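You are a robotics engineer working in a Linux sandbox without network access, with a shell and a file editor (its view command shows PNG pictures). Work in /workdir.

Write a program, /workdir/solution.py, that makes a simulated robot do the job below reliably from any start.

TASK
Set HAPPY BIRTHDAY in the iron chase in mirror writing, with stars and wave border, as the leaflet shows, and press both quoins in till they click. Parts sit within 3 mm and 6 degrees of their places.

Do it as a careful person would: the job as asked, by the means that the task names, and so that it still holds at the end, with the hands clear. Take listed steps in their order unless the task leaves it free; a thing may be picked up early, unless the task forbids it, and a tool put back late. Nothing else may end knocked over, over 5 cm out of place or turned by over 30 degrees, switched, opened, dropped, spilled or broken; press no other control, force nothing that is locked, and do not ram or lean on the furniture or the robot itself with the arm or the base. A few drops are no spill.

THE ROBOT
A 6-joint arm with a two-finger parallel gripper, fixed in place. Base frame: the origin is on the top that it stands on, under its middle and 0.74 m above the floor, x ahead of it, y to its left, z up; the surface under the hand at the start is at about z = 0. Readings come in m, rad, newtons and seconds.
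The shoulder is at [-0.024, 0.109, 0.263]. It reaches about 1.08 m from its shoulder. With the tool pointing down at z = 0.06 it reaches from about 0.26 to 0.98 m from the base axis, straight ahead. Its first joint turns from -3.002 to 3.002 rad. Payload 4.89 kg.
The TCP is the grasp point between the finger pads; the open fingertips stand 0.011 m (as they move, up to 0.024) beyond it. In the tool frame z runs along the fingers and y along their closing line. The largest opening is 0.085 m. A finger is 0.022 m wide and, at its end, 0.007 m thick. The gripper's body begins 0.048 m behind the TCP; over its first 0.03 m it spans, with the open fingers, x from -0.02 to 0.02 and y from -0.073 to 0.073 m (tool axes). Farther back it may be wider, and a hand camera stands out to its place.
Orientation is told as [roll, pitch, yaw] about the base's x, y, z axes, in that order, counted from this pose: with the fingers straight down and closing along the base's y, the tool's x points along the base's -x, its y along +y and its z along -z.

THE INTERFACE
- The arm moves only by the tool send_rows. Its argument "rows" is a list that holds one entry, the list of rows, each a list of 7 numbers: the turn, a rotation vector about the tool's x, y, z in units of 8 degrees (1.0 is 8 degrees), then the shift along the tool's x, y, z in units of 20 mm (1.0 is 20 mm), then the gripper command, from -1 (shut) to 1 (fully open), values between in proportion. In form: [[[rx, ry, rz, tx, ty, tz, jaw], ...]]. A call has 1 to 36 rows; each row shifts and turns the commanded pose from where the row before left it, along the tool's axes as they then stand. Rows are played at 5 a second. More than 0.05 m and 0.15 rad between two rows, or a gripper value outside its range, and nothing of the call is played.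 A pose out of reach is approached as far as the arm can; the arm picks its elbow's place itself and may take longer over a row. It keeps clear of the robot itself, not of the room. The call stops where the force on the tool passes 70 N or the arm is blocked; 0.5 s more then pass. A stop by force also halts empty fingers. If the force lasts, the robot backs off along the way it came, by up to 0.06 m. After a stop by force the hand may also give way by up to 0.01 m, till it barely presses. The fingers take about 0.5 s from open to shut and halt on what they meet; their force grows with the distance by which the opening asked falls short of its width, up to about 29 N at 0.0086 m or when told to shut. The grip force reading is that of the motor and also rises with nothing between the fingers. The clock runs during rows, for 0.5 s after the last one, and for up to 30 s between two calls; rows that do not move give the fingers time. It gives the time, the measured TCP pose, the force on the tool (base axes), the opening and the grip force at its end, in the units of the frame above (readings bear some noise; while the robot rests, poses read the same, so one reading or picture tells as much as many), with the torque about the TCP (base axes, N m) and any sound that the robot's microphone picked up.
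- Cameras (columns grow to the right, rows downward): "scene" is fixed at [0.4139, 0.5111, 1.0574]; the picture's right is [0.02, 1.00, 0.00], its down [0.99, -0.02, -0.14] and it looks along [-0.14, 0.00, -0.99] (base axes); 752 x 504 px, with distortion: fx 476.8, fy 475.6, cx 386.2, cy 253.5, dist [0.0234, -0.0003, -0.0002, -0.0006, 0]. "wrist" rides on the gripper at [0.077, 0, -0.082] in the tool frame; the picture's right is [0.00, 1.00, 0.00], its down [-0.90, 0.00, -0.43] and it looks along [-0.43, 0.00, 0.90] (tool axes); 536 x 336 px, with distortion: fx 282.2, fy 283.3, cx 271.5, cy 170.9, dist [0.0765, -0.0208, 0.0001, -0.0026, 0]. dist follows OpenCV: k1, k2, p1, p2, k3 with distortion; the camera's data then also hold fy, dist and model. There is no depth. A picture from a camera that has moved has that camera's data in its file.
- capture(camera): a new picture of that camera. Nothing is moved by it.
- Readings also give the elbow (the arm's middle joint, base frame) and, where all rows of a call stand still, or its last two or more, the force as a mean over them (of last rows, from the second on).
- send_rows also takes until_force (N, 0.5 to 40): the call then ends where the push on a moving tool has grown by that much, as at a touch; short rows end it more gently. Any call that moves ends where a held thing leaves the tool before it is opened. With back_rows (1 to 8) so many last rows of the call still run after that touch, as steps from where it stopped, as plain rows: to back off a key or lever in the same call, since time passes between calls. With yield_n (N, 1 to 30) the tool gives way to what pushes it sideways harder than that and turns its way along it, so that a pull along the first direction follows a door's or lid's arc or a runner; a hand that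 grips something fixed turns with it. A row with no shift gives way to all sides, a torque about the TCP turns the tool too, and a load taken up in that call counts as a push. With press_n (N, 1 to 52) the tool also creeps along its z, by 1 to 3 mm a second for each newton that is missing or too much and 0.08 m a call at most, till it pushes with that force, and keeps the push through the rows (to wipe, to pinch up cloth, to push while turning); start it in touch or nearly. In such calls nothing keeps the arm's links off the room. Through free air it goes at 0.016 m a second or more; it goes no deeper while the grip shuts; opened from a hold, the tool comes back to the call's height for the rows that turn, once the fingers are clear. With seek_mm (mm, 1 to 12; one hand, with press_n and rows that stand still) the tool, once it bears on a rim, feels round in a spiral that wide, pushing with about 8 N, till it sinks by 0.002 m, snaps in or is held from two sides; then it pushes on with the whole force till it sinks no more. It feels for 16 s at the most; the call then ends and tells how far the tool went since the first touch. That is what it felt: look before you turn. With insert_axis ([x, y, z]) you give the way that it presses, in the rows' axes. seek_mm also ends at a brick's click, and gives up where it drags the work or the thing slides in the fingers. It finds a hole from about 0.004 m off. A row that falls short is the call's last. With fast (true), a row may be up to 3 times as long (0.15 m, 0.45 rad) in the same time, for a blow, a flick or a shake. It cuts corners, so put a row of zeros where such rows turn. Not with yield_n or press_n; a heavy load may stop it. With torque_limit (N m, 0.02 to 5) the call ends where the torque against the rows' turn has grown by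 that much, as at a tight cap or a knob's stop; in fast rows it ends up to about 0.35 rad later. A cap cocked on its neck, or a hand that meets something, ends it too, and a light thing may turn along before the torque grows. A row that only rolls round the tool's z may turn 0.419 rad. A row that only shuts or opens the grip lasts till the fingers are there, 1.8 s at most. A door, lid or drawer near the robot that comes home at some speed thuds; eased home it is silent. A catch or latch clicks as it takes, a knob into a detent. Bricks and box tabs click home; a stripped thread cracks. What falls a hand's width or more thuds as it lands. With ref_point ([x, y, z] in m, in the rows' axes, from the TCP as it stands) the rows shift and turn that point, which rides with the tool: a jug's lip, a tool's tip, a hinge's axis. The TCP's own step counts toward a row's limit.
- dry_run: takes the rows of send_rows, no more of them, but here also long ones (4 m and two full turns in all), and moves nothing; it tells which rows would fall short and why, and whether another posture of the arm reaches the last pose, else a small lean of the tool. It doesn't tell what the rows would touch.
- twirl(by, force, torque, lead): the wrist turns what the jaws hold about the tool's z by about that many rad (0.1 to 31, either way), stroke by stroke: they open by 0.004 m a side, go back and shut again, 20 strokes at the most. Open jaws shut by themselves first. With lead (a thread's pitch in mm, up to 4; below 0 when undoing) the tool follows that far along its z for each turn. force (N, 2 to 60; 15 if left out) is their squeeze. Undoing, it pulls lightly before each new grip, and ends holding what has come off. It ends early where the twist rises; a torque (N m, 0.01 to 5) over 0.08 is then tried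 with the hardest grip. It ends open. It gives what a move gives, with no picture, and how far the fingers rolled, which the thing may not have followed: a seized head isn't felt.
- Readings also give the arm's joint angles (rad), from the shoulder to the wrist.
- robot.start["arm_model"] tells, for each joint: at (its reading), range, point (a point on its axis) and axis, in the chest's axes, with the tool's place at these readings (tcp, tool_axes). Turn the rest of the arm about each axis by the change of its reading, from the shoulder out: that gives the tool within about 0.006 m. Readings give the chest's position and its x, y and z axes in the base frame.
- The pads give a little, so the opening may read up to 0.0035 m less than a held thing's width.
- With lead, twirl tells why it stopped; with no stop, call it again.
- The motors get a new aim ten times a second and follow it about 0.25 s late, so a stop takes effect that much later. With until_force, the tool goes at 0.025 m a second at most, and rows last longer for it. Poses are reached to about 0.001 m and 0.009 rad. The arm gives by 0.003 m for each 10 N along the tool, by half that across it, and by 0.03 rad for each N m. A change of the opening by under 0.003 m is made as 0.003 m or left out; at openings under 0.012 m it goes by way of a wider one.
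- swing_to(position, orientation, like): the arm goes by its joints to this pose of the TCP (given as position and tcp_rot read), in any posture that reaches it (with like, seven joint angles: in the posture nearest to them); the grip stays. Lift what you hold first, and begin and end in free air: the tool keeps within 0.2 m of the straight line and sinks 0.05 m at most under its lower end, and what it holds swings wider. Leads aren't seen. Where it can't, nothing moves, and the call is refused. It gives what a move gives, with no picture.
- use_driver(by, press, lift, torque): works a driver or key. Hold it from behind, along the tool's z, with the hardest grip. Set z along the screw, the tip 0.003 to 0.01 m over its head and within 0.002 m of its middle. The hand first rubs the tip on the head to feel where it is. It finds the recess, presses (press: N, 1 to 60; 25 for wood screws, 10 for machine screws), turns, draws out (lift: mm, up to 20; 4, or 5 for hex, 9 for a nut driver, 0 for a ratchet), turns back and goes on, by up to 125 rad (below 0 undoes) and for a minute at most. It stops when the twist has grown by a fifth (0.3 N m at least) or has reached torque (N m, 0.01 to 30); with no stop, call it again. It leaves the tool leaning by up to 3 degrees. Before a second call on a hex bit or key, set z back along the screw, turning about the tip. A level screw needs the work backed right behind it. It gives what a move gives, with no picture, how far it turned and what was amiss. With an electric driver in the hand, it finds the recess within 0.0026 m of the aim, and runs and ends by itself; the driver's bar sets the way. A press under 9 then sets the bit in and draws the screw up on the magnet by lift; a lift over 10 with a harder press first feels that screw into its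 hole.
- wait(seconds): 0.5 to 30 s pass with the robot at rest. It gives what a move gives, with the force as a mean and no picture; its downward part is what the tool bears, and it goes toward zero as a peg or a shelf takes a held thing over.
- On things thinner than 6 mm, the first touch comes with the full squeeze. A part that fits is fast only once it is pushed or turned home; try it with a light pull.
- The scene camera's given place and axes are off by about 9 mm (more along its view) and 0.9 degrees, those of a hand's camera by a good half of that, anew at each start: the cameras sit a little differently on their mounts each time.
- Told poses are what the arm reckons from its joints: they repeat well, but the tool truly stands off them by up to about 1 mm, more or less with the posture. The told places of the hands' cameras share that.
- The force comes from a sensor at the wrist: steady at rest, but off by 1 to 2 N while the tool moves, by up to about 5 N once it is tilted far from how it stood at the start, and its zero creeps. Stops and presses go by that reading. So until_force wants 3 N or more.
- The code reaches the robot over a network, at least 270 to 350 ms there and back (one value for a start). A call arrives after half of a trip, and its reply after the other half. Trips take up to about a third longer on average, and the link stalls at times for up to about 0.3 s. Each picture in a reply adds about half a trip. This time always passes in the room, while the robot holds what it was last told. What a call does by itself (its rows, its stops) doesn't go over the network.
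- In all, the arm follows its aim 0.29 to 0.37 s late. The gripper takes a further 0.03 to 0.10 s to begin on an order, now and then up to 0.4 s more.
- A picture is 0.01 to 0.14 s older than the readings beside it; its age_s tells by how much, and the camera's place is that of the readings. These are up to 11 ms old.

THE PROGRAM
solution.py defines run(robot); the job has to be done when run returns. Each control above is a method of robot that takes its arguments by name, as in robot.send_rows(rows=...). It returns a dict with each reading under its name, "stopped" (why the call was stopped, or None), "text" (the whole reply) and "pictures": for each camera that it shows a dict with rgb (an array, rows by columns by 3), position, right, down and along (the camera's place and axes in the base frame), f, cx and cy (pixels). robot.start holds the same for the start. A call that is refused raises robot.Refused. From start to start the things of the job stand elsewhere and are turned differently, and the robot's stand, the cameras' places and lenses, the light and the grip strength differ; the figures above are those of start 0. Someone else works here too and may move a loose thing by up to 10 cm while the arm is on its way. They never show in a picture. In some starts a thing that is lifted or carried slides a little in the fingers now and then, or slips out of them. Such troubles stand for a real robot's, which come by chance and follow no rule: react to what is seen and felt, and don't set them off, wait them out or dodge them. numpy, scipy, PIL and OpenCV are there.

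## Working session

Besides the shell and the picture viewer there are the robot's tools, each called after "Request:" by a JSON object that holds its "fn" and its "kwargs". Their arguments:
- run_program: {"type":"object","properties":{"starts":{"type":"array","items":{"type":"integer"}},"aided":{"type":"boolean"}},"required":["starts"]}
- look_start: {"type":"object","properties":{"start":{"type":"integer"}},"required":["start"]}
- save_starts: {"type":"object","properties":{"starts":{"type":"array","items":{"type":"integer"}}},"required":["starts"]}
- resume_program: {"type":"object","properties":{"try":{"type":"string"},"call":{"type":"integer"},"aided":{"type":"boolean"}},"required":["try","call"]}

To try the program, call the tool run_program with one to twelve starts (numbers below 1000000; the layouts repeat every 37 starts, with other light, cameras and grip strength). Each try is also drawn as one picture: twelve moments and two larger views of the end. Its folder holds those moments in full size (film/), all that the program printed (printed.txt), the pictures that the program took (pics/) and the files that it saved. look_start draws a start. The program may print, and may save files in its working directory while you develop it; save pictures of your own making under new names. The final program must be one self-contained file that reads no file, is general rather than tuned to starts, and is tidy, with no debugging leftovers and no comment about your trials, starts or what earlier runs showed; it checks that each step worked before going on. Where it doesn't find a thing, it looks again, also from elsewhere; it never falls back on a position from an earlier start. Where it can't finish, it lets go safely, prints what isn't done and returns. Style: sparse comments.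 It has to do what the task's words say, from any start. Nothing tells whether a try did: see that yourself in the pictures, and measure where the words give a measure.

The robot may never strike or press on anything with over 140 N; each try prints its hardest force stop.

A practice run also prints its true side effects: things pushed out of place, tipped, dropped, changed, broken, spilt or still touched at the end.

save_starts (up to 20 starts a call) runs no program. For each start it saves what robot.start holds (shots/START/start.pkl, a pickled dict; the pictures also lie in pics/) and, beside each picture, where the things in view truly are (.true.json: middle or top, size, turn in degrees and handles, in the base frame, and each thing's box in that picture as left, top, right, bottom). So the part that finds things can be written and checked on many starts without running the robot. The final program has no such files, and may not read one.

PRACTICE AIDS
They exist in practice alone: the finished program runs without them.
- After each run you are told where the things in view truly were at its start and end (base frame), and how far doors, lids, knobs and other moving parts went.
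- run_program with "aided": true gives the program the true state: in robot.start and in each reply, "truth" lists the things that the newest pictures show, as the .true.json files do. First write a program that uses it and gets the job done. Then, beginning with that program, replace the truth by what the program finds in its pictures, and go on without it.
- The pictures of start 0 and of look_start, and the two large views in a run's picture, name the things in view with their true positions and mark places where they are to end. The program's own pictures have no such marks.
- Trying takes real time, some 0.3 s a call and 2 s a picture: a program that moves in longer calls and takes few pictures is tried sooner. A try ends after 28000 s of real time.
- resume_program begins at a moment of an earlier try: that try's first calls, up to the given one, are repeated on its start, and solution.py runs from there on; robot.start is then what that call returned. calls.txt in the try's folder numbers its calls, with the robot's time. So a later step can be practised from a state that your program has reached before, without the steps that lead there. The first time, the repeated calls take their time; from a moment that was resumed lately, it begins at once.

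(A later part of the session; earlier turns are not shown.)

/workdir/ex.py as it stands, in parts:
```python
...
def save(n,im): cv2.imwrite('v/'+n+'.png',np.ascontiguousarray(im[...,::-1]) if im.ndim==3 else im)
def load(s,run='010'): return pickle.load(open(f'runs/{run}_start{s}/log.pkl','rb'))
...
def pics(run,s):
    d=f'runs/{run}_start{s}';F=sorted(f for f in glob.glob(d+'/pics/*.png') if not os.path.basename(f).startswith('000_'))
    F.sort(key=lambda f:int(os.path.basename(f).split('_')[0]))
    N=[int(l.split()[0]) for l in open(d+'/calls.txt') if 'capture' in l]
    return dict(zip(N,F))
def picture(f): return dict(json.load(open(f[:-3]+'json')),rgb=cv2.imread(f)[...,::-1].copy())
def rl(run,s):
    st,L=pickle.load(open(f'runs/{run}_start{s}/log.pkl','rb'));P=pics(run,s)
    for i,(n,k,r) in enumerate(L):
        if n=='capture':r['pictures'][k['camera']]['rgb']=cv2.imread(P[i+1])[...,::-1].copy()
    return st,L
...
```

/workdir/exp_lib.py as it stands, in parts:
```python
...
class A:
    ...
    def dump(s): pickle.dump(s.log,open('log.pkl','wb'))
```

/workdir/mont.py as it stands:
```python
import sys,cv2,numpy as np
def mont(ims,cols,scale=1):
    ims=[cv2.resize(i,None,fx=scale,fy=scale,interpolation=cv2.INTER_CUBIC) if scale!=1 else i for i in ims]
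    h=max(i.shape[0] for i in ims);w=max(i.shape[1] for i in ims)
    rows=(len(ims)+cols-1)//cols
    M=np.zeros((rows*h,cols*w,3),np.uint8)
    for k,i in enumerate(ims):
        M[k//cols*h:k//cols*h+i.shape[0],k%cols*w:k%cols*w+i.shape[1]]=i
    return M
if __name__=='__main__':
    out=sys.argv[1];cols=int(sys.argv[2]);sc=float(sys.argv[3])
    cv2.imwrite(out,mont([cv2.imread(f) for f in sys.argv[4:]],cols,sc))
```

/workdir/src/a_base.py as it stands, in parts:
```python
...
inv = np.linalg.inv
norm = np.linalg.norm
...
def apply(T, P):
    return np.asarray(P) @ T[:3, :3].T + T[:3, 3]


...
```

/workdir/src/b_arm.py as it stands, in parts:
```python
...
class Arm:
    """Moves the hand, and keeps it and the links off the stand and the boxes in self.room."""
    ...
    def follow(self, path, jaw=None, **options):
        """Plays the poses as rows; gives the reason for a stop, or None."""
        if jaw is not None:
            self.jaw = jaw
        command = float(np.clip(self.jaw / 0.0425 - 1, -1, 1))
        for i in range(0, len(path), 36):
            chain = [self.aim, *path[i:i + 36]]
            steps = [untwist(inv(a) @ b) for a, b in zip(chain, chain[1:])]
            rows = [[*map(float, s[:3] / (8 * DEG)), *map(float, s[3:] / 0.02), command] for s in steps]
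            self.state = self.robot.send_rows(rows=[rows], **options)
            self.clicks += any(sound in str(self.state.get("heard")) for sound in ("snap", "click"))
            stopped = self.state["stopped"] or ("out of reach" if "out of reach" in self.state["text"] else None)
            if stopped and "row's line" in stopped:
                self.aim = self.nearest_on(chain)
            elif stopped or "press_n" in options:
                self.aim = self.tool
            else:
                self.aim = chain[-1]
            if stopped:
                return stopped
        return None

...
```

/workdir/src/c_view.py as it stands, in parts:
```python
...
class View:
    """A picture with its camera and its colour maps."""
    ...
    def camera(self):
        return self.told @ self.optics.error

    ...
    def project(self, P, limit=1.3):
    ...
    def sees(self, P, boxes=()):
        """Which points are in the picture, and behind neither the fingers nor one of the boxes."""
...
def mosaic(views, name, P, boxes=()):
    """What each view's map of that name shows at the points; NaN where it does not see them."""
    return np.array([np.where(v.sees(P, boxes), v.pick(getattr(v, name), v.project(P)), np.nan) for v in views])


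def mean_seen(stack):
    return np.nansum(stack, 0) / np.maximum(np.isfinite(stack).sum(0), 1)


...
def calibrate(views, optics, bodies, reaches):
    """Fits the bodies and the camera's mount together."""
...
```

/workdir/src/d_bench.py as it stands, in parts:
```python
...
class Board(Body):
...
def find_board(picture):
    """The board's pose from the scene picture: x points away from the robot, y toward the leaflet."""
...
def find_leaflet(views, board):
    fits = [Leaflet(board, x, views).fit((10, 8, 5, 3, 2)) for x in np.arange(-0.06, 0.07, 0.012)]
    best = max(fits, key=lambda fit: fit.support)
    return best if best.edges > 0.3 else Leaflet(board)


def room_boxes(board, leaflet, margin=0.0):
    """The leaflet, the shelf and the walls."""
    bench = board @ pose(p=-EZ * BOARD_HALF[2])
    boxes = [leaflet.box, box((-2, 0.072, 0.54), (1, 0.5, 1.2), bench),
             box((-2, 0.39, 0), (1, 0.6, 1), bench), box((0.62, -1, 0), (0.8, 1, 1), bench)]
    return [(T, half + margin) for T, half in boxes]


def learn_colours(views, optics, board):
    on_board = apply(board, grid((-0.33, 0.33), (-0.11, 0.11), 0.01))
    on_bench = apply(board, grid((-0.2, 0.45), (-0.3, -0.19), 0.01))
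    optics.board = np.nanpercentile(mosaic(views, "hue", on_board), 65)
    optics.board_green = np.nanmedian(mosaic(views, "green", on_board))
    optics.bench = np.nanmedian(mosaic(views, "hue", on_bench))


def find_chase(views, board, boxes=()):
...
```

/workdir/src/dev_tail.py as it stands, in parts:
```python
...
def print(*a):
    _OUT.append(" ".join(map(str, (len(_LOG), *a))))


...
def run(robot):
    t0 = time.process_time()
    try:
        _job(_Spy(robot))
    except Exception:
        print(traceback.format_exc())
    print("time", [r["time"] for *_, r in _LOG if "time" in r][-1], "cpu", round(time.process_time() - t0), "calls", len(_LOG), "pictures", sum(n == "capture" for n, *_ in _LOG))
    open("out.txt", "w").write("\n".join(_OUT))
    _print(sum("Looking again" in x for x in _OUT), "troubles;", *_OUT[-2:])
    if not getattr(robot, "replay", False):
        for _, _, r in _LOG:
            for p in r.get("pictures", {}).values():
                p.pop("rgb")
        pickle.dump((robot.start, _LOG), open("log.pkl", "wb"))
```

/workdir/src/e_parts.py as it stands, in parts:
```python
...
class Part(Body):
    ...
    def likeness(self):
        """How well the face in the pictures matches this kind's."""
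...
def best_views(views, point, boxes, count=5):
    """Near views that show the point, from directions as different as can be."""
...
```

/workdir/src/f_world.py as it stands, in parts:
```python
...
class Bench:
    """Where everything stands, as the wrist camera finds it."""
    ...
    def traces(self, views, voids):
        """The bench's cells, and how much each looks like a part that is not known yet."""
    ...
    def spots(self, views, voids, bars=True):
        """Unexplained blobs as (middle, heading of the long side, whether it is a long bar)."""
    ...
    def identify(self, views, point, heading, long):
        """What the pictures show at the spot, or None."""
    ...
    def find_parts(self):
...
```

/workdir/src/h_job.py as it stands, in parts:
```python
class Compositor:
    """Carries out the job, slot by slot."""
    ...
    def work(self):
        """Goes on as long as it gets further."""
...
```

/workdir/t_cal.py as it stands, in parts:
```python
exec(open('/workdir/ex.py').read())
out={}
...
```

```bash
cd /workdir; for s in 2 27; do echo == $s; grep -v -E " (confirm|grip|inspect|chase|brink|sink|slide|seated) " runs/013_start$s/out.txt | cut -c1-200 | awk '/ part /{if(!($1 in seen)){seen[$1]=1; n++} if(n>1 && $0 !~ /<(\?|H|A|clutter)/) next} {print}' | head -70; done
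```

```text
== 2
9 Trying another viewpoint: no free path
9 Trying another viewpoint: no free path
9 Trying another viewpoint: no free path
9 Trying another viewpoint: no free path
9 Trying another viewpoint: no free path
9 Trying another viewpoint: no free path
9 Trying another viewpoint: no free path
45 Trying another viewpoint: no free path
81 part <wave e0.76 L0.94 v5 sure flat [0.66, 0.66, 0.42, 0.33]> [-9.2 42.9 16. ] [  -0.    0. 1000.]
81 part <A e0.66 L0.96 v3 sure flat > [180.5 -74.2  16. ] [   0.   -0. 1000.]
81 part <N e0.58 L0.94 v4 sure flat > [164.7 -20.2  16. ] [  -0.    0. 1000.]
81 part <E e0.86 L0.95 v2 sure flat > [221.6 -20.4  16. ] [   0.   -0. 1000.]
81 part <A e0.65 L0.92 v2 sure flat > [278.8 -85.2  16. ] [  -0.   -0. 1000.]
81 part <B e0.45 L0.87 v5 flat > [145.9  57.9  16. ] [  -0.    0. 1000.]
81 part <quoin e0.66 v5 sure flat [0.69, 0.56, 0.52, 0.46]> [177.1 111.9  13.5] [1000.    0.    0.]
81 part <* e0.47 L0.95 v3 sure flat > [323.6 107.6  16. ] [   0.   -0. 1000.]
81 part <R e0.57 L0.94 v4 sure flat > [350.5 -42.3  16. ] [  -0.   -0. 1000.]
81 part <Y e0.66 L0.95 v4 sure flat > [367.4  26.6  16. ] [   0.    0. 1000.]
81 part <H e0.66 L0.92 v5 flat > [-147.    73.8   16. ] [   0.    0. 1000.]
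81 part <quoin e0.73 v5 flat [0.69, 0.63, 0.56, 0.35]> [-177.5  140.2   13.5] [1000.   -0.   -0.]
81 part <P e0.63 L0.93 v4 sure flat > [-164.8  -19.7   16. ] [   0.    0. 1000.]
81 part <S e0.65 L0.94 v3 sure flat > [-164.7  -84.8   16. ] [  -0.    0. 1000.]
81 part <I e0.79 L0.97 v4 sure flat > [-265.6   -8.9   16. ] [   0.    0. 1000.]
81 part <T e0.65 L0.94 v5 sure flat > [-160.7 -134.5   16. ] [   0.    0. 1000.]
81 part <P e0.68 L0.95 v4 sure flat > [-330.8   17.1   16. ] [   0.   -0. 1000.]
81 part <Y e0.59 L0.95 v5 sure flat > [-357.5   75.8   16. ] [  -0.    0. 1000.]
81 part <?18 e0.54 v3 sure [0.58, 0.44, 0.4, 0.3]> [-219.1 -173.3    3.1] [950.4 -16.3 310.7]
81 part <* e0.61 L0.92 v3 sure > [-384.   -22.3   10.9] [-40.1 324.3 945.1]
96 shift <H e0.66 L0.92 v5 flat > [   0.    0. 1000.] [-147.    73.8   16. ] lean 0.87 0.87 to [   0.    0. 1000.] [ 180. -210.    7.]
117 staged <H e0.51 L0.84 v5 flat > [  -0.   -0. 1000.] [ 0.  -6.1  3.9 -0.5 -0.7 -0.1]
166 shift <P e0.68 L0.95 v4 sure flat > [   0.   -0. 1000.] [-330.8   17.1   16. ] lean 0.98 0.98 to [   0.    0. 1000.] [-150.   -0.   16.]
179 staged <P e0.91 L0.97 v1 sure flat > [  -0.   -0. 1000.] [-0.   0.   0.4 -0.1  0.2  0.1]
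210 shift <* e0.61 L0.92 v3 sure > [-40.1 324.3 945.1] [-384.   -22.3   10.9] lean 0.86 0.64 to [   0.    0. 1000.] [-150.   -0.   16.]
223 staged <* e0.64 L0.97 v1 sure flat > [  -0.    0. 1000.] [ 0.5 -1.3  2.9 -0.3  0.5 -1.4]
242 shift <B e0.45 L0.87 v5 flat > [  -0.    0. 1000.] [145.9  57.9  16. ] lean 0.94 0.94 to [   0.    0. 1000.] [-150.   -0.   16.]
255 staged <B e0.86 L0.98 v1 sure flat > [  -0.   -0. 1000.] [-0.  -1.9 -0.9 -0.3 -0.6  1.2]
283 seek stopped in row 3: it sank and bears agai [-6.   1.2 -0.1]
302 seek stopped in row 3: it sank and bears agai [-3.6  0.9  0.2]
321 seek stopped in row 3: it sank and bears agai [-5.5  1.3 -1. ]
326 shift <?18 e0.54 v3 sure [0.58, 0.44, 0.4, 0.3]> [950.4 -16.3 310.7] [-219.1 -173.3    3.1] lean 0.95 1.00 to [1000.    0.    0.] [-180.    -0.    13.3]
343 staged <?15 e0.47 v3 sure [0.6, 0.6, 0.48, 0.4]> [1000.    0.   -0.] [ 0.   0.5 -2.   2.2 -0.5  0.4]
343 shift <?15 e0.47 v3 sure [0.6, 0.6, 0.48, 0.4]> [ 967.6   10.  -252.2] [-178.7    1.3   12.7] lean 0.97 1.00 to [1000.    0.    0.] [-180.   -0.   12.]
360 staged <?15 e0.50 v3 sure [0.49, 0.46, 0.42, 0.39]> [1000.   -0.   -0.] [ 3.  -5.6 -0.   3.  -0.2 -0.1]
360 shift <?15 e0.50 v3 sure [0.49, 0.46, 0.42, 0.39]> [ 973.9  -34.1 -224.4] [-179.1   -0.3   13.9] lean 0.97 1.00 to [1000.    0.    0.] [-180.   -0.   12.]
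377 staged <D e0.58 L0.90 v3 sure flat > [-1000.     0.     0.] [ 2.  -3.5  3.   4.2 -0.  -0.4]
377 Looking again: 'H' is not found
377 trouble 1007.80
414 part <A e0.65 L0.85 v2 sure flat > [278.8 -84.8  16. ] [  -0.    0. 1000.]
414 Looking again: 'H' is not found
414 trouble 1110.80
439 Trying another viewpoint: no free path
439 Trying another viewpoint: no free path
439 Trying another viewpoint: no free path
439 Trying another viewpoint: no free path
439 Trying another viewpoint: no free path
439 Trying another viewpoint: no free path
439 Trying another viewpoint: no free path
439 Trying another viewpoint: no free path
439 Trying another viewpoint: no free path
439 Trying another viewpoint: no free path
439 Trying another viewpoint: no free path
439 Trying another viewpoint: no free path
439 Trying another viewpoint: no free path
439 Trying another viewpoint: no free path
439 Trying another viewpoint: no free path
439 Trying another viewpoint: no free path
439 Trying another viewpoint: no free path
439 Trying another viewpoint: no free path
439 Trying another viewpoint: no free path
439 Trying another viewpoint: no free path
== 27
27 Trying another viewpoint: no free path
77 part <wave e0.72 L0.94 v5 sure flat [0.69, 0.69, 0.69, 0.41]> [-0.3 94.6 16. ] [   0.    0. 1000.]
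77 part <S e0.58 L0.94 v2 sure flat > [-165.1  -84.8   16. ] [   0.    0. 1000.]
77 part <P e0.66 L0.94 v4 sure flat > [-180.2  -11.7   16. ] [  -0.   -0. 1000.]
77 part <A e0.67 L0.96 v3 sure flat > [150.7 -68.8  16. ] [   0.    0. 1000.]
77 part <N e0.59 L0.95 v2 sure flat > [164.4 -20.1  16. ] [   0.    0. 1000.]
77 part <B e0.48 L0.92 v5 flat > [117.5  80.1  16. ] [  -0.   -0. 1000.]
77 part <quoin e0.55 v5 sure flat [0.59, 0.38, 0.37, 0.23]> [143.  130.4  13.5] [1000.   -0.   -0.]
77 part <E e0.73 L0.96 v4 sure flat > [221.6 -19.9  16. ] [  -0.   -0. 1000.]
77 part <A e0.65 L0.94 v4 sure flat > [203.7 -74.8  16. ] [   0.   -0. 1000.]
77 part <R e0.89 L0.99 v1 sure flat > [300.7  41.5  16. ] [   0.   -0. 1000.]
77 part <Y e0.72 L0.97 v4 sure flat > [348.6  81.   16. ] [  -0.    0. 1000.]
77 part <* e0.66 L0.97 v1 sure flat > [328.6 -60.5  16. ] [   0.    0. 1000.]
77 part <?18 e0.53 v3 sure [0.6, 0.46, 0.45, 0.4]> [ 152.7 -155.8    9.2] [-154.6 -288.8  944.8]
77 part <quoin e0.68 v5 sure flat [0.71, 0.57, 0.5, 0.34]> [-68.7 139.1  13.5] [1000.   -0.    0.]
77 part <N e0.50 L0.92 v3 sure flat > [-157.5  108.8   16. ] [  -0.   -0. 1000.]
77 part <* e0.70 L0.96 v3 sure flat > [-265.2   62.3   16. ] [   0.   -0. 1000.]
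77 part <Y e0.65 L0.87 v4 sure > [-277.9  156.5   11.6] [  21.1 -399.   916.7]
77 part <D e0.82 L0.97 v1 sure flat > [-306.1  -25.5   16. ] [   0.    0. 1000.]
77 part <I e0.94 L0.98 v1 sure flat > [-332.1 -108.8   16. ] [   0.    0. 1000.]
77 part <P e0.71 L0.96 v3 sure flat > [-355.2  -15.9   16. ] [  -0.   -0. 1000.]
77 part <T e0.75 L0.95 v1 sure flat > [-243.5 -139.8   16. ] [  -0.   -0. 1000.]
88 seek stopped in row 3: it sank and bears agai [-4.6 -1.5 -2.6]
93 shift <?18 e0.53 v3 sure [0.6, 0.46, 0.45, 0.4]> [-154.6 -288.8  944.8] [ 152.7 -155.8    9.2] lean 0.94 1.00 to [   0.    0. 1000.] [-240.   60.   16.]
114 staged <H e0.60 L0.92 v5 flat > [  -0.   -0. 1000.] [ 3.5 -0.  -0.  -0.5  0.2 -1.7]
119 Looking again: stopped in row 4: the held thing left the tool; the commanded pose is now the measured one
119 trouble 288.10
138 part <A e0.67 L0.96 v3 sure flat > [150.6 -68.8  16. ] [   0.    0. 1000.]
138 part <A e0.65 L0.94 v4 sure flat > [203.7 -74.5  16. ] [   0.   -0. 1000.]
138 part <H e0.55 L0.91 v5 flat > [-240.1   61.    16. ] [  -0.   -0. 1000.]
152 seek stopped in row 3: it sank and bears agai [-5.9 -0.9  0.3]
170 seek stopped in row 3: it sank and bears agai [-4.2 -1.8 -1.8]
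186 seek stopped in row 3: it sank and bears agai [-4.5 -1.5 -2.2]
191 shift <P e0.71 L0.95 v3 sure flat > [  -0.   -0. 1000.] [-355.1  -15.6   16. ] lean 0.98 0.98 to [   0.    0. 1000.] [-180.   -0.   16.]
204 staged <P e0.92 L0.98 v1 sure flat > [  -0.   -0. 1000.] [ 0.  -3.   4.3 -0.4  0.2  1.7]
221 shift <Y e0.65 L0.84 v4 sure > [ -12.3 -409.9  912. ] [-278.6  155.9   11.6] lean 0.99 0.87 to [   0.    0. 1000.] [-240.   90.   16.]
234 staged <Y e0.90 L0.99 v1 sure flat > [   0.    0. 1000.] [ 1.7  1.7 -1.   0.3 -0.   0.1]
245 seek stopped in row 3: it sank and bears agai [-5.  -1.2 -2.7]
261 seek stopped in row 3: it sank and bears agai [-4.1 -1.4 -0.5]
266 shift <B e0.81 L0.94 v1 sure flat > [  -0.   -0. 1000.] [117.2  79.5  16. ] lean 0.98 0.98 to [   0.    0. 1000.] [-180.   30.   16.]
279 staged <B e0.86 L0.98 v1 sure flat > [  -0.   -0. 1000.] [5.  4.9 0.5 0.3 0.6 0.1]
294 shift <I e0.94 L0.98 v1 sure flat > [   0.    0. 1000.] [-332.2 -108.7   16. ] lean 0.94 0.94 to [   0.    0. 1000.] [-180.   30.   16.]
307 staged <I e0.90 L0.98 v1 sure flat > [  -0.   -0. 1000.] [-1.9  2.  -2.1 -0.3  0.1 -0.6]
349 Looking again: 'H' is not found
349 trouble 929.70
380 part <A e0.65 L0.92 v4 sure flat > [203.9 -75.   16. ] [   0.   -0. 1000.]
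380 Looking again: 'H' is not found
380 trouble 997.70
407 Trying another viewpoint: no free path
413 part <A e0.65 L0.92 v4 sure flat > [204.1 -75.   16. ] [   0.   -0. 1000.]
413 Looking again: 'H' is not found
413 trouble 1083.70
440 Trying another viewpoint: no free path
446 part <A e0.65 L0.92 v4 sure flat > [204.  -74.9  16. ] [   0.   -0. 1000.]
446 Looking again: 'H' is not found
446 trouble 1181.00
473 Trying another viewpoint: no free path
479 part <A e0.65 L0.92 v4 sure flat > [203.9 -74.9  16. ] [   0.   -0. 1000.]
479 Looking again: 'H' is not found
479 trouble 1271.90
506 Trying another viewpoint: no free path
512 part <A e0.65 L0.92 v4 sure flat > [204.  -74.8  16. ] [   0.   -0. 1000.]
512 Looking again: 'H' is not found
512 trouble 1360.60
539 Trying another viewpoint: no free path
545 part <A e0.65 L0.92 v4 sure flat > [203.9 -74.9  16. ] [   0.   -0. 1000.]
545 Looking again: 'H' is not found
545 trouble 1451.70
572 Trying another viewpoint: no free path
578 part <A e0.65 L0.91 v4 sure flat > [204.  -74.9  16. ] [   0.   -0. 1000.]
```

```bash
cd /workdir; for s in 15 25 31; do echo == $s; grep -v -E " (confirm|grip|inspect|chase|brink|sink|slide|seated|seek) " runs/013_start$s/out.txt | cut -c1-200 | awk '/ part /{if(!($1 in seen)){seen[$1]=1; n++} if(n>1 && $0 !~ /<(\?|clutter)/) next} {print}' | uniq -c | head -62; done
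```

```text
== 15
     15 1 Trying another viewpoint: no free path
     12 3 Trying another viewpoint: no free path
      9 7 Trying another viewpoint: no free path
      3 9 Trying another viewpoint: no free path
    243 11 Trying another viewpoint: no free path
      1 11 trouble 29.90
     15 13 Trying another viewpoint: no free path
     12 15 Trying another viewpoint: no free path
      2 17 Trying another viewpoint: no free path
      9 19 Trying another viewpoint: no free path
      3 21 Trying another viewpoint: no free path
    255 25 Trying another viewpoint: no free path
      1 25 part <* e0.69 L0.97 v3 sure flat > [-221.6   45.1   16. ] [   0.    0. 1000.]
      1 25 part <P e0.69 L0.98 v2 sure flat > [-157.6   22.2   16. ] [  -0.   -0. 1000.]
      1 25 part <D e0.67 L0.95 v4 sure flat > [-282.7    0.1   16. ] [  -0.   -0. 1000.]
      1 25 part <H e0.74 L0.93 v1 sure flat > [-123.    73.9   16. ] [  -0.    0. 1000.]
      1 25 part <S e0.66 L0.95 v2 sure flat > [-164.3  -84.5   16. ] [   0.   -0. 1000.]
      1 25 part <Y e0.70 L0.97 v1 sure flat > [-273.  136.   16.] [   0.   -0. 1000.]
      1 25 part <I e0.86 L0.97 v3 sure flat > [-348.1 -131.9   16. ] [   0.    0. 1000.]
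      1 25 part <P e0.65 L0.82 v1 sure flat > [-108.2 -270.8    7. ] [  -0.   -0. 1000.]
      1 25 shift <* e0.69 L0.97 v3 sure flat > [   0.    0. 1000.] [-221.6   45.1   16. ] lean 0.87 0.87 to [   0.    0. 1000.] [210. -90.  16.]
      1 25 Looking again: no free path
      1 25 trouble 96.80
      1 28 Trying another viewpoint: no free path
     21 30 Trying another viewpoint: no free path
      1 30 shift <* e0.69 L0.97 v3 sure flat > [   0.    0. 1000.] [-221.3   45.2   16. ] lean 0.87 0.87 to [   0.    0. 1000.] [210. -90.  16.]
      1 30 Looking again: no free path
      1 30 trouble 112.70
      1 32 Trying another viewpoint: no free path
     21 34 Trying another viewpoint: no free path
      1 34 shift <* e0.69 L0.96 v3 sure flat > [   0.    0. 1000.] [-221.5   45.3   16. ] lean 0.87 0.87 to [   0.    0. 1000.] [210. -90.  16.]
      1 34 Looking again: no free path
      1 34 trouble 159.40
      1 36 Trying another viewpoint: no free path
     24 38 Trying another viewpoint: no free path
      1 38 shift <* e0.69 L0.97 v3 sure flat > [   0.    0. 1000.] [-221.5   45.1   16. ] lean 0.87 0.87 to [   0.    0. 1000.] [210. -90.  16.]
      1 38 Looking again: no free path
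      1 38 trouble 206.00
     15 38 Trying another viewpoint: no free path
     12 40 Trying another viewpoint: no free path
      1 42 Trying another viewpoint: no free path
     12 44 Trying another viewpoint: no free path
      9 46 Trying another viewpoint: no free path
    240 48 Trying another viewpoint: no free path
      1 48 shift <* e0.69 L0.97 v3 sure flat > [   0.    0. 1000.] [-221.8   44.8   16. ] lean 0.87 0.87 to [   0.    0. 1000.] [210. -90.  16.]
      1 48 Looking again: no free path
      1 48 trouble 323.70
     15 49 Trying another viewpoint: no free path
     12 51 Trying another viewpoint: no free path
      9 55 Trying another viewpoint: no free path
      3 57 Trying another viewpoint: no free path
    231 59 Trying another viewpoint: no free path
      1 59 trouble 437.70
     15 60 Trying another viewpoint: no free path
      2 62 Trying another viewpoint: no free path
      9 64 Trying another viewpoint: no free path
      9 68 Trying another viewpoint: no free path
    246 70 Trying another viewpoint: no free path
      1 70 shift <* e0.69 L0.97 v3 sure flat > [   0.    0. 1000.] [-221.1   45.2   16. ] lean 0.87 0.87 to [   0.    0. 1000.] [210. -90.  16.]
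      1 70 Looking again: no free path
      1 70 trouble 532.20
     15 71 Trying another viewpoint: no free path
== 25
      1 73 part <wave e0.24 L0.00 v3 sure flat [0.42, 0.42, 0.32, 0.29]> [ 19.2 163.8   4. ] [   0. 1000.    0.]
      1 73 part <quoin e0.69 v5 sure flat [0.72, 0.63, 0.55, 0.51]> [98.3 82.1 13.5] [1000.   -0.    0.]
      1 73 part <P e0.66 L0.94 v5 sure flat > [-46.8  85.   16. ] [   0.   -0. 1000.]
      1 73 part <quoin e0.68 v3 sure flat [0.75, 0.65, 0.57, 0.33]> [-186.1   51.3   13.5] [-1000.    -0.    -0.]
      1 73 part <* e0.55 L0.94 v5 sure flat > [-293.7   86.8   16. ] [  -0.   -0. 1000.]
      1 73 part <D e0.86 L0.97 v1 sure flat > [-283.2   -9.7   16. ] [  -0.    0. 1000.]
      1 73 part <P e0.57 L0.94 v5 sure flat > [-275.8  -58.2   16. ] [  -0.    0. 1000.]
      1 73 part <Y e0.71 L0.96 v4 sure flat > [-340.7   67.4   16. ] [   0.   -0. 1000.]
      1 73 part <S e0.53 L0.93 v4 sure flat > [-164.6  -85.    16. ] [  -0.    0. 1000.]
      1 73 part <T e0.70 L0.94 v5 sure flat > [-137.6 -134.9   16. ] [  -0.   -0. 1000.]
      1 73 part <?12 e0.55 v5 sure flat [0.68, 0.53, 0.38, 0.37]> [ -62.9 -164.2    1.5] [1000.   -0.   -0.]
      1 73 part <H e0.60 L0.93 v5 flat > [151.7 -97.1  16. ] [   0.   -0. 1000.]
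      1 73 part <N e0.50 L0.93 v5 sure flat > [164.9 -20.4  16. ] [   0.    0. 1000.]
      1 73 part <A e0.48 L0.92 v4 sure flat > [ 258.4 -100.1   16. ] [   0.   -0. 1000.]
      1 73 part <E e0.63 L0.91 v5 sure flat > [222.2 -20.1  16. ] [  -0.   -0. 1000.]
      1 73 part <B e0.65 L0.95 v4 sure flat > [200.3  40.   16. ] [  -0.   -0. 1000.]
      1 73 part <A e0.75 L0.95 v1 sure flat > [313.4 -72.   16. ] [  -0.    0. 1000.]
      1 73 part <* e0.57 L0.91 v3 sure > [378.4 -30.3  13. ] [ 156.7 -370.1  915.7]
      1 73 part <R e0.65 L0.93 v3 sure flat > [352.3  37.9  16. ] [   0.   -0. 1000.]
      1 73 part <Y e0.77 L0.96 v3 sure flat > [295.4 107.9  16. ] [  -0.   -0. 1000.]
      1 171 shift <* e0.57 L0.91 v3 sure > [ 156.7 -370.1  915.7] [378.4 -30.3  13. ] lean 0.87 0.64 to [   0.    0. 1000.] [-270.   90.   16.]
      1 176 Looking again: '*' is not between the fingers as planned
      1 176 trouble 387.50
      1 189 part <?12 e0.55 v5 sure flat [0.68, 0.53, 0.38, 0.37]> [ -62.7 -163.7    1.5] [1000.   -0.   -0.]
      1 189 shift <R e0.65 L0.92 v3 sure flat > [   0.   -0. 1000.] [352.3  38.3  16. ] lean 0.98 0.98 to [   0.    0. 1000.] [-270.   90.   16.]
      1 202 staged <R e0.71 L0.98 v1 sure flat > [   0.    0. 1000.] [-0.  -0.  -0.   0.1 -0.1  0.5]
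      1 202 shift <A e0.75 L0.92 v1 sure flat > [  -0.    0. 1000.] [313.5 -71.2  16. ] lean 1.00 1.00 to [   0.    0. 1000.] [  30. -210.    7.]
      1 215 staged <A e0.80 L0.98 v1 sure flat > [  -0.    0. 1000.] [ 0.  -1.   0.2 -0.2  0.2  0. ]
      1 215 shift <Y e0.77 L0.96 v3 sure flat > [  -0.   -0. 1000.] [295.1 107.9  16. ] lean 0.98 0.98 to [   0.    0. 1000.] [ 120. -210.    7.]
      1 228 staged <Y e0.87 L0.98 v1 sure flat > [  -0.    0. 1000.] [ 4.  -3.   0.1 -0.1 -0.  -0.1]
      1 228 shift <B e0.65 L0.95 v4 sure flat > [  -0.   -0. 1000.] [200.2  39.9  16. ] lean 1.00 1.00 to [   0.    0. 1000.] [-120.   90.   16.]
      1 241 staged <B e0.86 L0.98 v1 sure flat > [   0.    0. 1000.] [ 1.  -2.   3.8 -0.3  0.5  0.1]
      1 241 shift <quoin e0.69 v5 sure flat [0.72, 0.63, 0.55, 0.51]> [1000.   -0.    0.] [98.1 82.1 13.5] lean 0.87 0.50 to [   0.    0. 1000.] [  30.  -300.     6.5]
      1 244 Looking again: the fingers met something
      1 244 trouble 670.00
      1 269 part <?12 e0.55 v5 sure flat [0.68, 0.53, 0.38, 0.37]> [ -63.  -163.9    1.5] [1000.   -0.   -0.]
      1 269 shift <quoin e0.66 v3 sure flat [0.74, 0.63, 0.48, 0.38]> [1000.   -0.    0.] [98.1 82.1 13.5] lean 0.87 0.50 to [   0.    0. 1000.] [  30.  -300.     6.5]
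      1 272 Looking again: the fingers met something
      1 272 trouble 853.10
      1 287 part <?12 e0.55 v5 sure flat [0.68, 0.53, 0.38, 0.37]> [ -62.7 -163.9    1.5] [1000.   -0.   -0.]
      1 287 shift <quoin e0.67 v3 sure flat [0.75, 0.65, 0.52, 0.42]> [1000.    0.   -0.] [98.2 82.3 13.5] lean 0.87 0.50 to [   0.    0. 1000.] [  30.  -300.     6.5]
      1 290 Looking again: the fingers met something
      1 290 trouble 934.60
      1 347 part <?12 e0.55 v5 sure flat [0.68, 0.53, 0.38, 0.37]> [ -63.3 -164.4    1.5] [1000.   -0.   -0.]
      1 347 shift <quoin e0.63 v5 sure flat [0.7, 0.57, 0.46, 0.3]> [1000.   -0.   -0.] [98.  82.  13.5] lean 0.87 0.50 to [   0.    0. 1000.] [  30.  -300.     6.5]
      1 350 Looking again: the fingers met something
      1 350 trouble 1151.00
      1 403 part <?12 e0.55 v5 sure flat [0.68, 0.53, 0.38, 0.37]> [ -63.2 -164.4    1.5] [1000.   -0.   -0.]
      1 403 shift <quoin e0.71 v3 sure flat [0.72, 0.62, 0.48, 0.34]> [1000.   -0.    0.] [98.1 82.  13.5] lean 0.87 0.50 to [   0.    0. 1000.] [  30.  -300.     6.5]
      1 406 Looking again: the fingers met something
      1 406 trouble 1359.90
      1 459 part <?12 e0.55 v5 sure flat [0.68, 0.53, 0.38, 0.37]> [ -63.1 -164.5    1.5] [1000.   -0.   -0.]
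      1 459 shift <quoin e0.71 v3 sure flat [0.74, 0.64, 0.49, 0.4]> [1000.   -0.    0.] [98.1 82.1 13.5] lean 0.87 0.50 to [   0.    0. 1000.] [  30.  -300.     6.5]
      1 462 Looking again: the fingers met something
      1 462 trouble 1540.50
      1 515 part <?12 e0.55 v5 sure flat [0.68, 0.53, 0.38, 0.37]> [ -63.3 -164.5    1.5] [1000.   -0.   -0.]
      1 515 shift <quoin e0.75 v3 sure flat [0.74, 0.62, 0.52, 0.34]> [1000.   -0.   -0.] [98.  82.  13.5] lean 0.87 0.50 to [   0.    0. 1000.] [  30.  -300.     6.5]
      1 518 Looking again: the fingers met something
      1 518 trouble 1733.10
      1 571 part <?12 e0.55 v5 sure flat [0.68, 0.53, 0.38, 0.37]> [ -63.4 -164.5    1.5] [1000.   -0.   -0.]
      1 574 final * <* e0.71 L0.97 v1 > [ 6.4 -3.2 -2.4 -0.7  1.1  0.1]
      1 574 final H <H e0.85 L0.97 v1 > [-25.7  -2.5  -1.7  -1.    0.6  -0. ]
== 31
      1 92 part <wave e0.74 L0.88 v3 sure flat [0.43, 0.31, 0.31, 0.25]> [-42.5 118.8  16. ] [   0.    0. 1000.]
      1 92 part <H e0.89 L0.99 v1 sure flat > [62.6 63.5 16. ] [  -0.   -0. 1000.]
      1 92 part <B e0.92 L0.98 v1 sure flat > [164.7  68.5  16. ] [   0.   -0. 1000.]
      1 92 part <quoin e0.65 v4 sure flat [0.62, 0.53, 0.38, 0.3]> [210.8 140.1  13.5] [-1000.     0.    -0.]
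      1 92 part <Y e0.60 L0.96 v5 sure flat > [297.4 101.1  16. ] [   0.    0. 1000.]
      1 92 part <* e0.55 L0.95 v5 sure flat > [220.3  43.   16. ] [  -0.   -0. 1000.]
      1 92 part <E e0.83 L0.95 v2 sure flat > [222.7 -20.1  16. ] [  -0.    0. 1000.]
      1 92 part <N e0.61 L0.95 v3 sure flat > [165.3 -19.8  16. ] [  -0.    0. 1000.]
      1 92 part <R e0.59 L0.96 v4 sure flat > [349.5  14.9  16. ] [   0.   -0. 1000.]
      1 92 part <H e0.63 L0.95 v5 flat > [273.3 -75.8  16. ] [   0.   -0. 1000.]
      1 92 part <A e0.65 L0.95 v5 sure flat > [219.2 -96.8  16. ] [  -0.   -0. 1000.]
      1 92 part <A e0.50 L0.86 v5 sure flat > [364.2 -71.9  16. ] [  -0.   -0. 1000.]
      1 92 part <quoin e0.69 v4 sure flat [0.72, 0.56, 0.39, 0.32]> [-119.8   64.4   13.5] [-1000.     0.    -0.]
      1 92 part <S e0.71 L0.95 v4 sure flat > [-164.7  -84.6   16. ] [  -0.    0. 1000.]
      1 92 part <T e0.71 L0.93 v3 sure flat > [-261.6    6.3   16. ] [   0.    0. 1000.]
      1 92 part <?18 e0.49 v3 sure flat [0.65, 0.64, 0.51, 0.46]> [-215.5  161.9    4.2] [-1000.    -0.    -0.]
      1 92 part <* e0.59 L0.96 v3 sure flat > [-359.2   64.    16. ] [   0.    0. 1000.]
      1 92 part <Y e0.59 L0.83 v3 sure flat > [-396.3   -4.9    5.5] [1000.   -0.   -0.]
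      1 92 part <I e0.79 L0.94 v4 sure flat > [-344.8 -130.7   16. ] [   0.    0. 1000.]
      1 92 part <P e0.79 L0.95 v4 sure flat > [-210.7 -102.7   16. ] [   0.   -0. 1000.]
      1 92 part <D e0.84 L0.95 v1 sure flat > [-186.3 -209.5    7. ] [  -0.    0. 1000.]
      1 127 Looking again: stopped in row 7: the held thing left the tool; the commanded pose is now the measured one
      1 127 trouble 299.10
      1 138 part <?18 e0.49 v3 sure flat [0.65, 0.64, 0.51, 0.46]> [-215.5  161.9    4.2] [-1000.    -0.    -0.]
      1 138 shift <A e0.69 L0.96 v4 sure flat > [   0.   -0. 1000.] [ 94.6 -84.6  16. ] lean 1.00 1.00 to [   0.    0. 1000.] [-240.   90.   16.]
      1 151 staged <A e0.85 L0.99 v1 sure flat > [   0.   -0. 1000.] [-0.   5.   1.4  0.2 -0.  -0.1]
      1 183 shift <?18 e0.49 v3 sure flat [0.65, 0.64, 0.51, 0.46]> [-1000.    -0.    -0.] [-215.5  161.9    4.2] lean 0.94 0.94 to [-1000.     0.     0.] [-210.    90.    13.2]
      1 200 staged <P e0.43 L0.81 v3 sure flat > [1000.   -0.   -0.] [-2.8  0.   3.8 -0.3  0.6  0. ]
      1 200 shift <P e0.43 L0.81 v3 sure flat > [1000.   -0.   -0.] [-213.3   90.    14. ] lean 0.87 0.50 to [   0.    0. 1000.] [-210.   90.   16.]
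      1 213 staged <P e0.77 L0.98 v1 sure flat > [  -0.   -0. 1000.] [ 1.5  0.2  0.6  0.7 -0.4  2.7]
      1 229 shift <Y e0.60 L0.96 v5 sure flat > [   0.    0. 1000.] [297.4 101.1  16. ] lean 0.98 0.98 to [   0.    0. 1000.] [-210.   90.   16.]
      1 242 staged <Y e0.88 L0.99 v1 sure flat > [   0.   -0. 1000.] [-0.   0.   1.6 -0.9  0.   2.7]
      1 285 shift <I e0.79 L0.94 v4 sure flat > [   0.    0. 1000.] [-344.8 -130.7   16. ] lean 0.98 0.98 to [   0.    0. 1000.] [-210.   90.   16.]
      1 298 staged <I e0.94 L1.00 v1 sure flat > [   0.   -0. 1000.] [ 2.  -0.  -2.   0.5 -0.1 -0.3]
      1 312 shift <R e0.59 L0.96 v4 sure flat > [   0.   -0. 1000.] [349.5  14.9  16. ] lean 0.98 0.98 to [   0.    0. 1000.] [-210.   90.   16.]
      1 325 staged <R e0.88 L0.98 v1 sure flat > [   0.   -0. 1000.] [ 2.  -2.  -2.3  0.4 -0.6  0.8]
      1 385 shift <A e0.50 L0.86 v5 sure flat > [  -0.   -0. 1000.] [364.2 -71.9  16. ] lean 0.98 0.98 to [   0.    0. 1000.] [-210.   60.   16.]
      1 398 staged <A e0.79 L0.99 v1 sure flat > [   0.   -0. 1000.] [ 1.  -2.   1.9 -0.  -0.1  0.3]
      1 414 shift <Y e0.59 L0.83 v3 sure flat > [1000.   -0.   -0.] [-396.3   -4.9    5.5] lean 0.64 0.77 to [   0.    0. 1000.] [-210.   90.   16.]
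      1 415 Looking again: out of reach
      1 415 trouble 1154.60
      1 416 Looking again: out of reach
      1 416 trouble 1156.10
      1 417 Looking again: out of reach
      1 417 trouble 1157.50
      1 418 Looking again: out of reach
      1 418 trouble 1159.00
      1 419 Looking again: out of reach
      1 419 trouble 1160.60
      1 420 Looking again: out of reach
      1 420 trouble 1162.00
      1 421 Looking again: out of reach
      1 421 trouble 1163.50
      1 422 Looking again: out of reach
      1 422 trouble 1164.90
      1 423 Looking again: out of reach
      1 423 trouble 1166.30
      1 424 Looking again: out of reach
      1 424 trouble 1167.80
      1 425 Looking again: out of reach
      1 425 trouble 1169.20
      1 426 Looking again: out of reach
```

View /workdir/runs/013_start2/film.png

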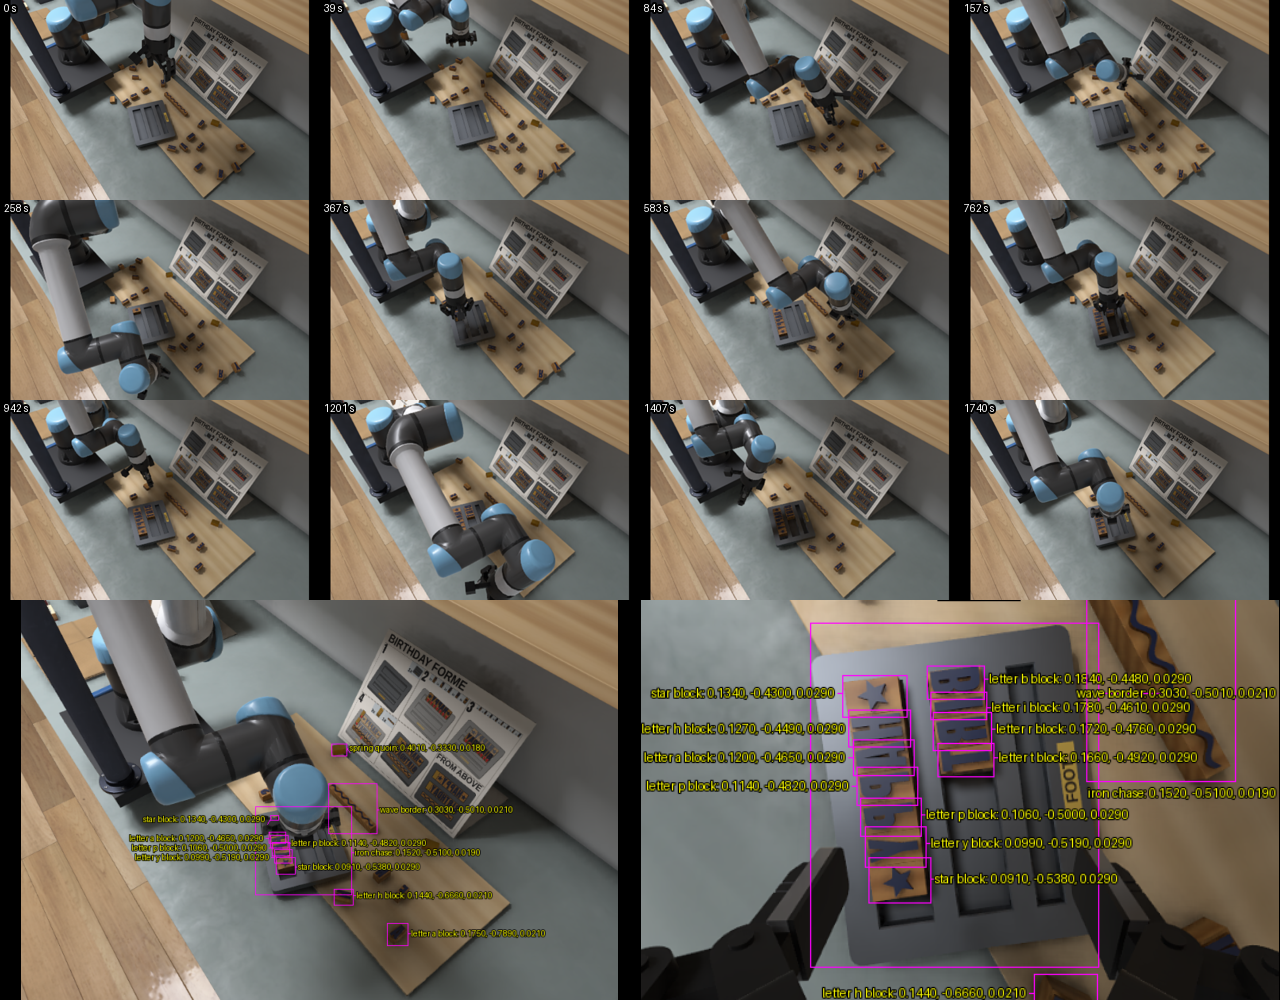

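```bash
cd /workdir; cat t_cal.py | head -40; cat > rp.py <<'EOF'
# replay of a logged run: feeds logged replies to the current code until a call differs / index n
exec(open('/workdir/ex.py').read())
import builtins
def log(*a): pass
class Stop(Exception): pass
class Replay:
    class Refused(Exception): pass
    def __init__(s,run,st,n):
        s.start,s.L=rl(run,st); s.i=0; s.n=n
    def __getattr__(s,name):
        def call(**k):
            if s.i>=s.n: raise Stop()
            n,kk,r=s.L[s.i]
            if n!=name: print('DIFF',s.i,n,name); raise Stop()
            if n=='send_rows' and (np.shape(k['rows'])!=np.shape(kk['rows']) or np.abs(np.array(k['rows'])-kk['rows']).max()>0.05): print('DIFF rows',s.i); raise Stop()
            s.i+=1; return r
        return call
def replay(run,st,n):
    r=Replay(run,st,n); job=Compositor(r)
    try: job.work()
    except Stop: pass
    return job,r
def keep(job,name):
    job.arm.robot=None
    pickle.dump(job,open('/tmp/'+name+'.pkl','wb'))
EOF
cat > t9.py <<'EOF'
exec(open('/workdir/rp.py').read())
s,n=int(sys.argv[1]),int(sys.argv[2])
t=time.time();job,r=replay('013',s,n);print(r.i,time.time()-t)
b=job.bench
P,tr=b.traces(b.views,[])
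w=mean_seen(mosaic(b.views,'warmth',P))
save('tr',cv2.resize(np.hstack([np.clip(tr*255,0,255),np.clip(w*80+40,0,255)]).astype(np.uint8),None,fx=2,fy=2,interpolation=0))
print(b.spots(b.views,[]))
print(apply(inv(b.board.pose),[0.144,-0.666,0.02]),apply(inv(b.chase.pose),[0.144,-0.666,0.02]))
for p in b.loose: p.kind=p.kind
EOF
export OMP_NUM_THREADS=1; python3 t9.py 2 81 2>&1 | grep -v Trying
```

```text
exec(open('/workdir/ex.py').read())
out={}
for s in S10:
    st,B,log=load(s);o=Optics();t0=time.time()
    B=find_board(st['pictures']['scene']);B0=B
    V=[View(p,o,(tool_of(a),a['opening'])) for t,a,p,_ in log if t in('survey','cal')]
    learn_colours(V,o,B);t1=time.time()
    B,_=calibrate(V,o,B,None,(40,40,40,30,30,20,20,12,12,8,8,5,5,4));e0=untwist(o.error);t2=time.time()
    C,sc=find_chase(V,B);t3=time.time()
    B,C=calibrate(V,o,B,C,(4,4,3,3,3,2,2));t4=time.time()
    tr=st['truth'][0]
    print(s,'B',B[:2,3]*1e3,round(yaw(B),2),'C',(C[:3,3]-tr['centre'])*1e3,round(yaw(C)-tr['yaw'],1),'tilt',round(np.degrees(np.arccos(C[2,2])),2),tr['tilt'],round(sc,2),round(fit_chase(V,C,(2,),[1e-5]*6)[1],2))
    print('    ',e0*1e3,untwist(o.error)*1e3)
    out[s]=(o.error,o.bench,o.board,B,C)
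pickle.dump(out,open('cal10.pkl','wb'))
Traceback (most recent call last):
  File "/workdir/t9.py", line 3, in <module>
    t=time.time();job,r=replay('013',s,n);print(r.i,time.time()-t)
                        ~~~~~~^^^^^^^^^^^
  File "<string>", line 19, in replay
  File "<string>", line 9, in __init__
  File "<string>", line 30, in rl
FileNotFoundError: [Errno 2] No such file or directory: 'runs/013_start2/log.pkl'
```

```bash
cd /workdir; ls -la runs/013_start*/log.pkl; ls -la runs/013_start2 ; ls runs/013_start2/pics | wc -l; du -sh runs; df -h . | tail -1; cat runs/013_start2/printed.txt; tail -3 runs/013_start2/out.txt; head -5 runs/013_start2/calls.txt; cat runs/013_start2/pics/010*.json
```

```text
total 1704
drwxr-xr-x  4 agent agent    4096 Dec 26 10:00 .
drwxr-xr-x 43 agent agent    4096 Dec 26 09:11 ..
-rw-r--r--  1 agent agent   13096 Jan  1  1970 calls.txt
drwxr-xr-x  2 agent agent    4096 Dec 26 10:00 film
-rw-r--r--  1 agent agent 1556553 Jan  1  1970 film.png
-rw-r--r--  1 agent agent   32949 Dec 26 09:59 out.txt
drwxr-xr-x  2 agent agent   20480 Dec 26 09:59 pics
-rw-r--r--  1 agent agent     112 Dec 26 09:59 printed.txt
-rw-r--r--  1 agent agent   90969 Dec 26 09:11 solution.py
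424
1.3G	runs
/dev/vda        252G  2.8G   79G   4% /
8 troubles; 611 Not done: the quoin of line 2 is not pressed in. 611 time 1738.6 cpu 431 calls 611 pictures 210
611 Not done: the quoin of line 1 is not pressed in.
611 Not done: the quoin of line 2 is not pressed in.
611 time 1738.6 cpu 431 calls 611 pictures 2101 0.2 s capture
2 4.0 s send_rows
3 4.4 s capture
4 6.5 s send_rows
5 6.8 s capture
{"position": [-0.0086, -0.3734, 0.2492], "right": [0.4902, 0.8472, 0.2048], "down": [0.8694, -0.4921, -0.0448], "along": [0.0627, 0.2, -0.9778], "f": 282.2, "cx": 271.5, "cy": 170.9, "fy": 283.3, "dist": [0.0765, -0.0208, 0.0001, -0.0026, 0], "model": "radial", "age_s": 0.131}ls: cannot access 'runs/013_start*/log.pkl': No such file or directory
```

```bash
cd /workdir; sed -i 's/    if not getattr(robot, "replay", False):/    if type(robot).__name__ != "Replay":/' src/dev_tail.py
cat >> rp.py <<'EOF'
class Dummy:
    class Refused(Exception): pass
    def __init__(s,st): s.start=st
def bench_from(run,s,n,upto=None):
    st=pickle.load(open(f'shots/{s%37}/start.pkl','rb'));arm=Arm(Dummy(st));b=Bench(arm)
    P={k:picture(f) for k,f in pics(run,s).items() if k<=n}
    b.board=Board(find_board(P[1]))
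    def view(p):
        t=View(p,b.optics).told@inv(b.mount);return View(p,b.optics,(t,0.085))
    b.all={k:view(p) for k,p in P.items() if k>1};b.view=view
    V=b.views=[v for k,v in b.all.items() if k<=(upto or n)]
    b.board.views=V
    learn_colours(V,b.optics,b.board.pose)
    calibrate(V,b.optics,[b.board],(40,40,40,30,30,20,20,12,12,8,8,5))
    b.chase=find_chase(V,b.board.pose)
    calibrate(V,b.optics,[b.board,b.chase],(6,5,4,3,3,2,2))
    arm.room=room_boxes(b.board.pose,find_leaflet(V,b.board.pose));b.surveyed=True
    return b
EOF
cat > t9.py <<'EOF'
exec(open('/workdir/rp.py').read())
s,n=int(sys.argv[1]),int(sys.argv[2])
b=bench_from('013',s,n)
P,tr=b.traces(b.views,[])
w=mean_seen(mosaic(b.views,'warmth',P))
save('tr',cv2.resize(np.hstack([np.clip(tr*255,0,255),np.clip(w*80+40,0,255)]).astype(np.uint8),None,fx=2,fy=2,interpolation=0))
q=np.array([0.144,-0.666,0.02])
print(apply(inv(b.board.pose),q),apply(inv(b.chase.pose),q))
for sp in b.spots(b.views,[],False):
    if norm(sp[0]-q)<.05: print(sp)
V=best_views(b.views,q,[]);print(len(V))
save('a',np.hstack([cv2.resize(cv2.getRectSubPix(v.rgb,(90,90),tuple(map(float,v.project(q)))),None,fx=3,fy=3) for v in V]))
EOF
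export OMP_NUM_THREADS=1; python3 t9.py 2 56 2>&1 | grep -v Trying
```

```text
[ 0.155 -0.117  0.015] [-0.147 -0.051  0.003]
(array([ 0.146, -0.667,  0.02 ]), np.float64(2.0559653691207), False)
2
```

```bash
cd /workdir; cat > t9.py <<'EOF'
exec(open('/workdir/rp.py').read())
b=bench_from('013',2,81,56)
q=np.array([0.144,-0.666,0.02])
V=[(k,v) for k,v in b.all.items() if v.sees(q[None])[0]]
print([(k,round(norm(v.camera[:3,3]-q),2)) for k,v in V])
mont_=[cv2.resize(cv2.getRectSubPix(v.rgb,(90,90),tuple(map(float,v.project(q)))),None,fx=2,fy=2) for k,v in V]
while len(mont_)%7: mont_.append(mont_[0]*0)
save('a',np.vstack([np.hstack(mont_[i:i+7]) for i in range(0,len(mont_),7)]))
sp=[s for s in b.spots(b.views,[],False) if norm(s[0]-q)<.05][0]
p=b.identify(best_views(b.views,sp[0],[]),*sp);print(p.kind.name,p.sure,p.flat,p.place,p.likeness(),len(p.views))
b.find_parts.__func__
EOF
export OMP_NUM_THREADS=1; python3 t9.py 2>&1 | grep -v Trying; grep -n " part " runs/013_start2/out.txt | sed -n 21,40p | cut -c1-150
```

```text
[(5, np.float64(0.28)), (15, np.float64(0.25)), (17, np.float64(0.32)), (33, np.float64(0.32)), (37, np.float64(0.3)), (39, np.float64(0.19))]
H False True [ 0.145 -0.666  0.02 ] 0.9683372109589472 2
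168:414 part <wave e0.76 L0.89 v5 sure flat [0.66, 0.66, 0.42, 0.33]> [-9.4 42.6 16. ] [  -0.    0. 1000.]
169:414 part <N e0.58 L0.89 v4 sure flat > [164.8 -20.1  16. ] [  -0.    0. 1000.]
170:414 part <E e0.86 L0.90 v2 sure flat > [221.4 -20.3  16. ] [   0.   -0. 1000.]
171:414 part <A e0.65 L0.85 v2 sure flat > [278.8 -84.8  16. ] [  -0.    0. 1000.]
172:414 part <quoin e0.66 v5 sure flat [0.69, 0.56, 0.52, 0.46]> [177.  111.6  13.5] [1000.    0.    0.]
173:414 part <S e0.65 L0.72 v3 sure flat > [-166.1  -88.1   16. ] [  -0.    0. 1000.]
174:414 part <Y e0.59 L0.82 v5 sure flat > [-358.3   76.2   16. ] [  -0.    0. 1000.]
175:414 part <D e0.58 L0.80 v3 sure flat > [-179.8    0.9   13. ] [-1000.     0.     0.]
176:414 part <quoin e0.64 v3 sure flat [0.66, 0.56, 0.55, 0.39]> [-178.1  140.1   13.5] [1000.   -0.   -0.]
230:443 part <wave e0.76 L0.81 v5 sure flat [0.66, 0.66, 0.42, 0.33]> [-8.8 42.8 16. ] [  -0.    0. 1000.]
231:443 part <N e0.58 L0.78 v4 sure flat > [165.1 -20.   16. ] [  -0.    0. 1000.]
232:443 part <E e0.86 L0.79 v2 sure flat > [221.9 -19.9  16. ] [   0.   -0. 1000.]
233:443 part <A e0.65 L0.83 v2 sure flat > [278.7 -85.   16. ] [   0.    0. 1000.]
234:443 part <quoin e0.66 v5 sure flat [0.69, 0.56, 0.52, 0.46]> [177.3 112.   13.5] [1000.    0.    0.]
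235:443 part <S e0.65 L0.73 v3 sure flat > [-165.5  -88.1   16. ] [  -0.    0. 1000.]
236:443 part <Y e0.59 L0.82 v5 sure flat > [-358.4   76.3   16. ] [  -0.    0. 1000.]
237:443 part <D e0.58 L0.67 v3 sure flat > [-178.8    1.3   13. ] [-1000.     0.    -0.]
238:443 part <quoin e0.64 v3 sure flat [0.66, 0.56, 0.55, 0.39]> [-178.2  140.2   13.5] [1000.   -0.   -0.]
292:470 part <wave e0.76 L0.81 v5 sure flat [0.66, 0.66, 0.42, 0.33]> [-8.7 42.8 16. ] [  -0.    0. 1000.]
293:470 part <N e0.58 L0.79 v4 sure flat > [165. -20.  16.] [  -0.    0. 1000.]
```

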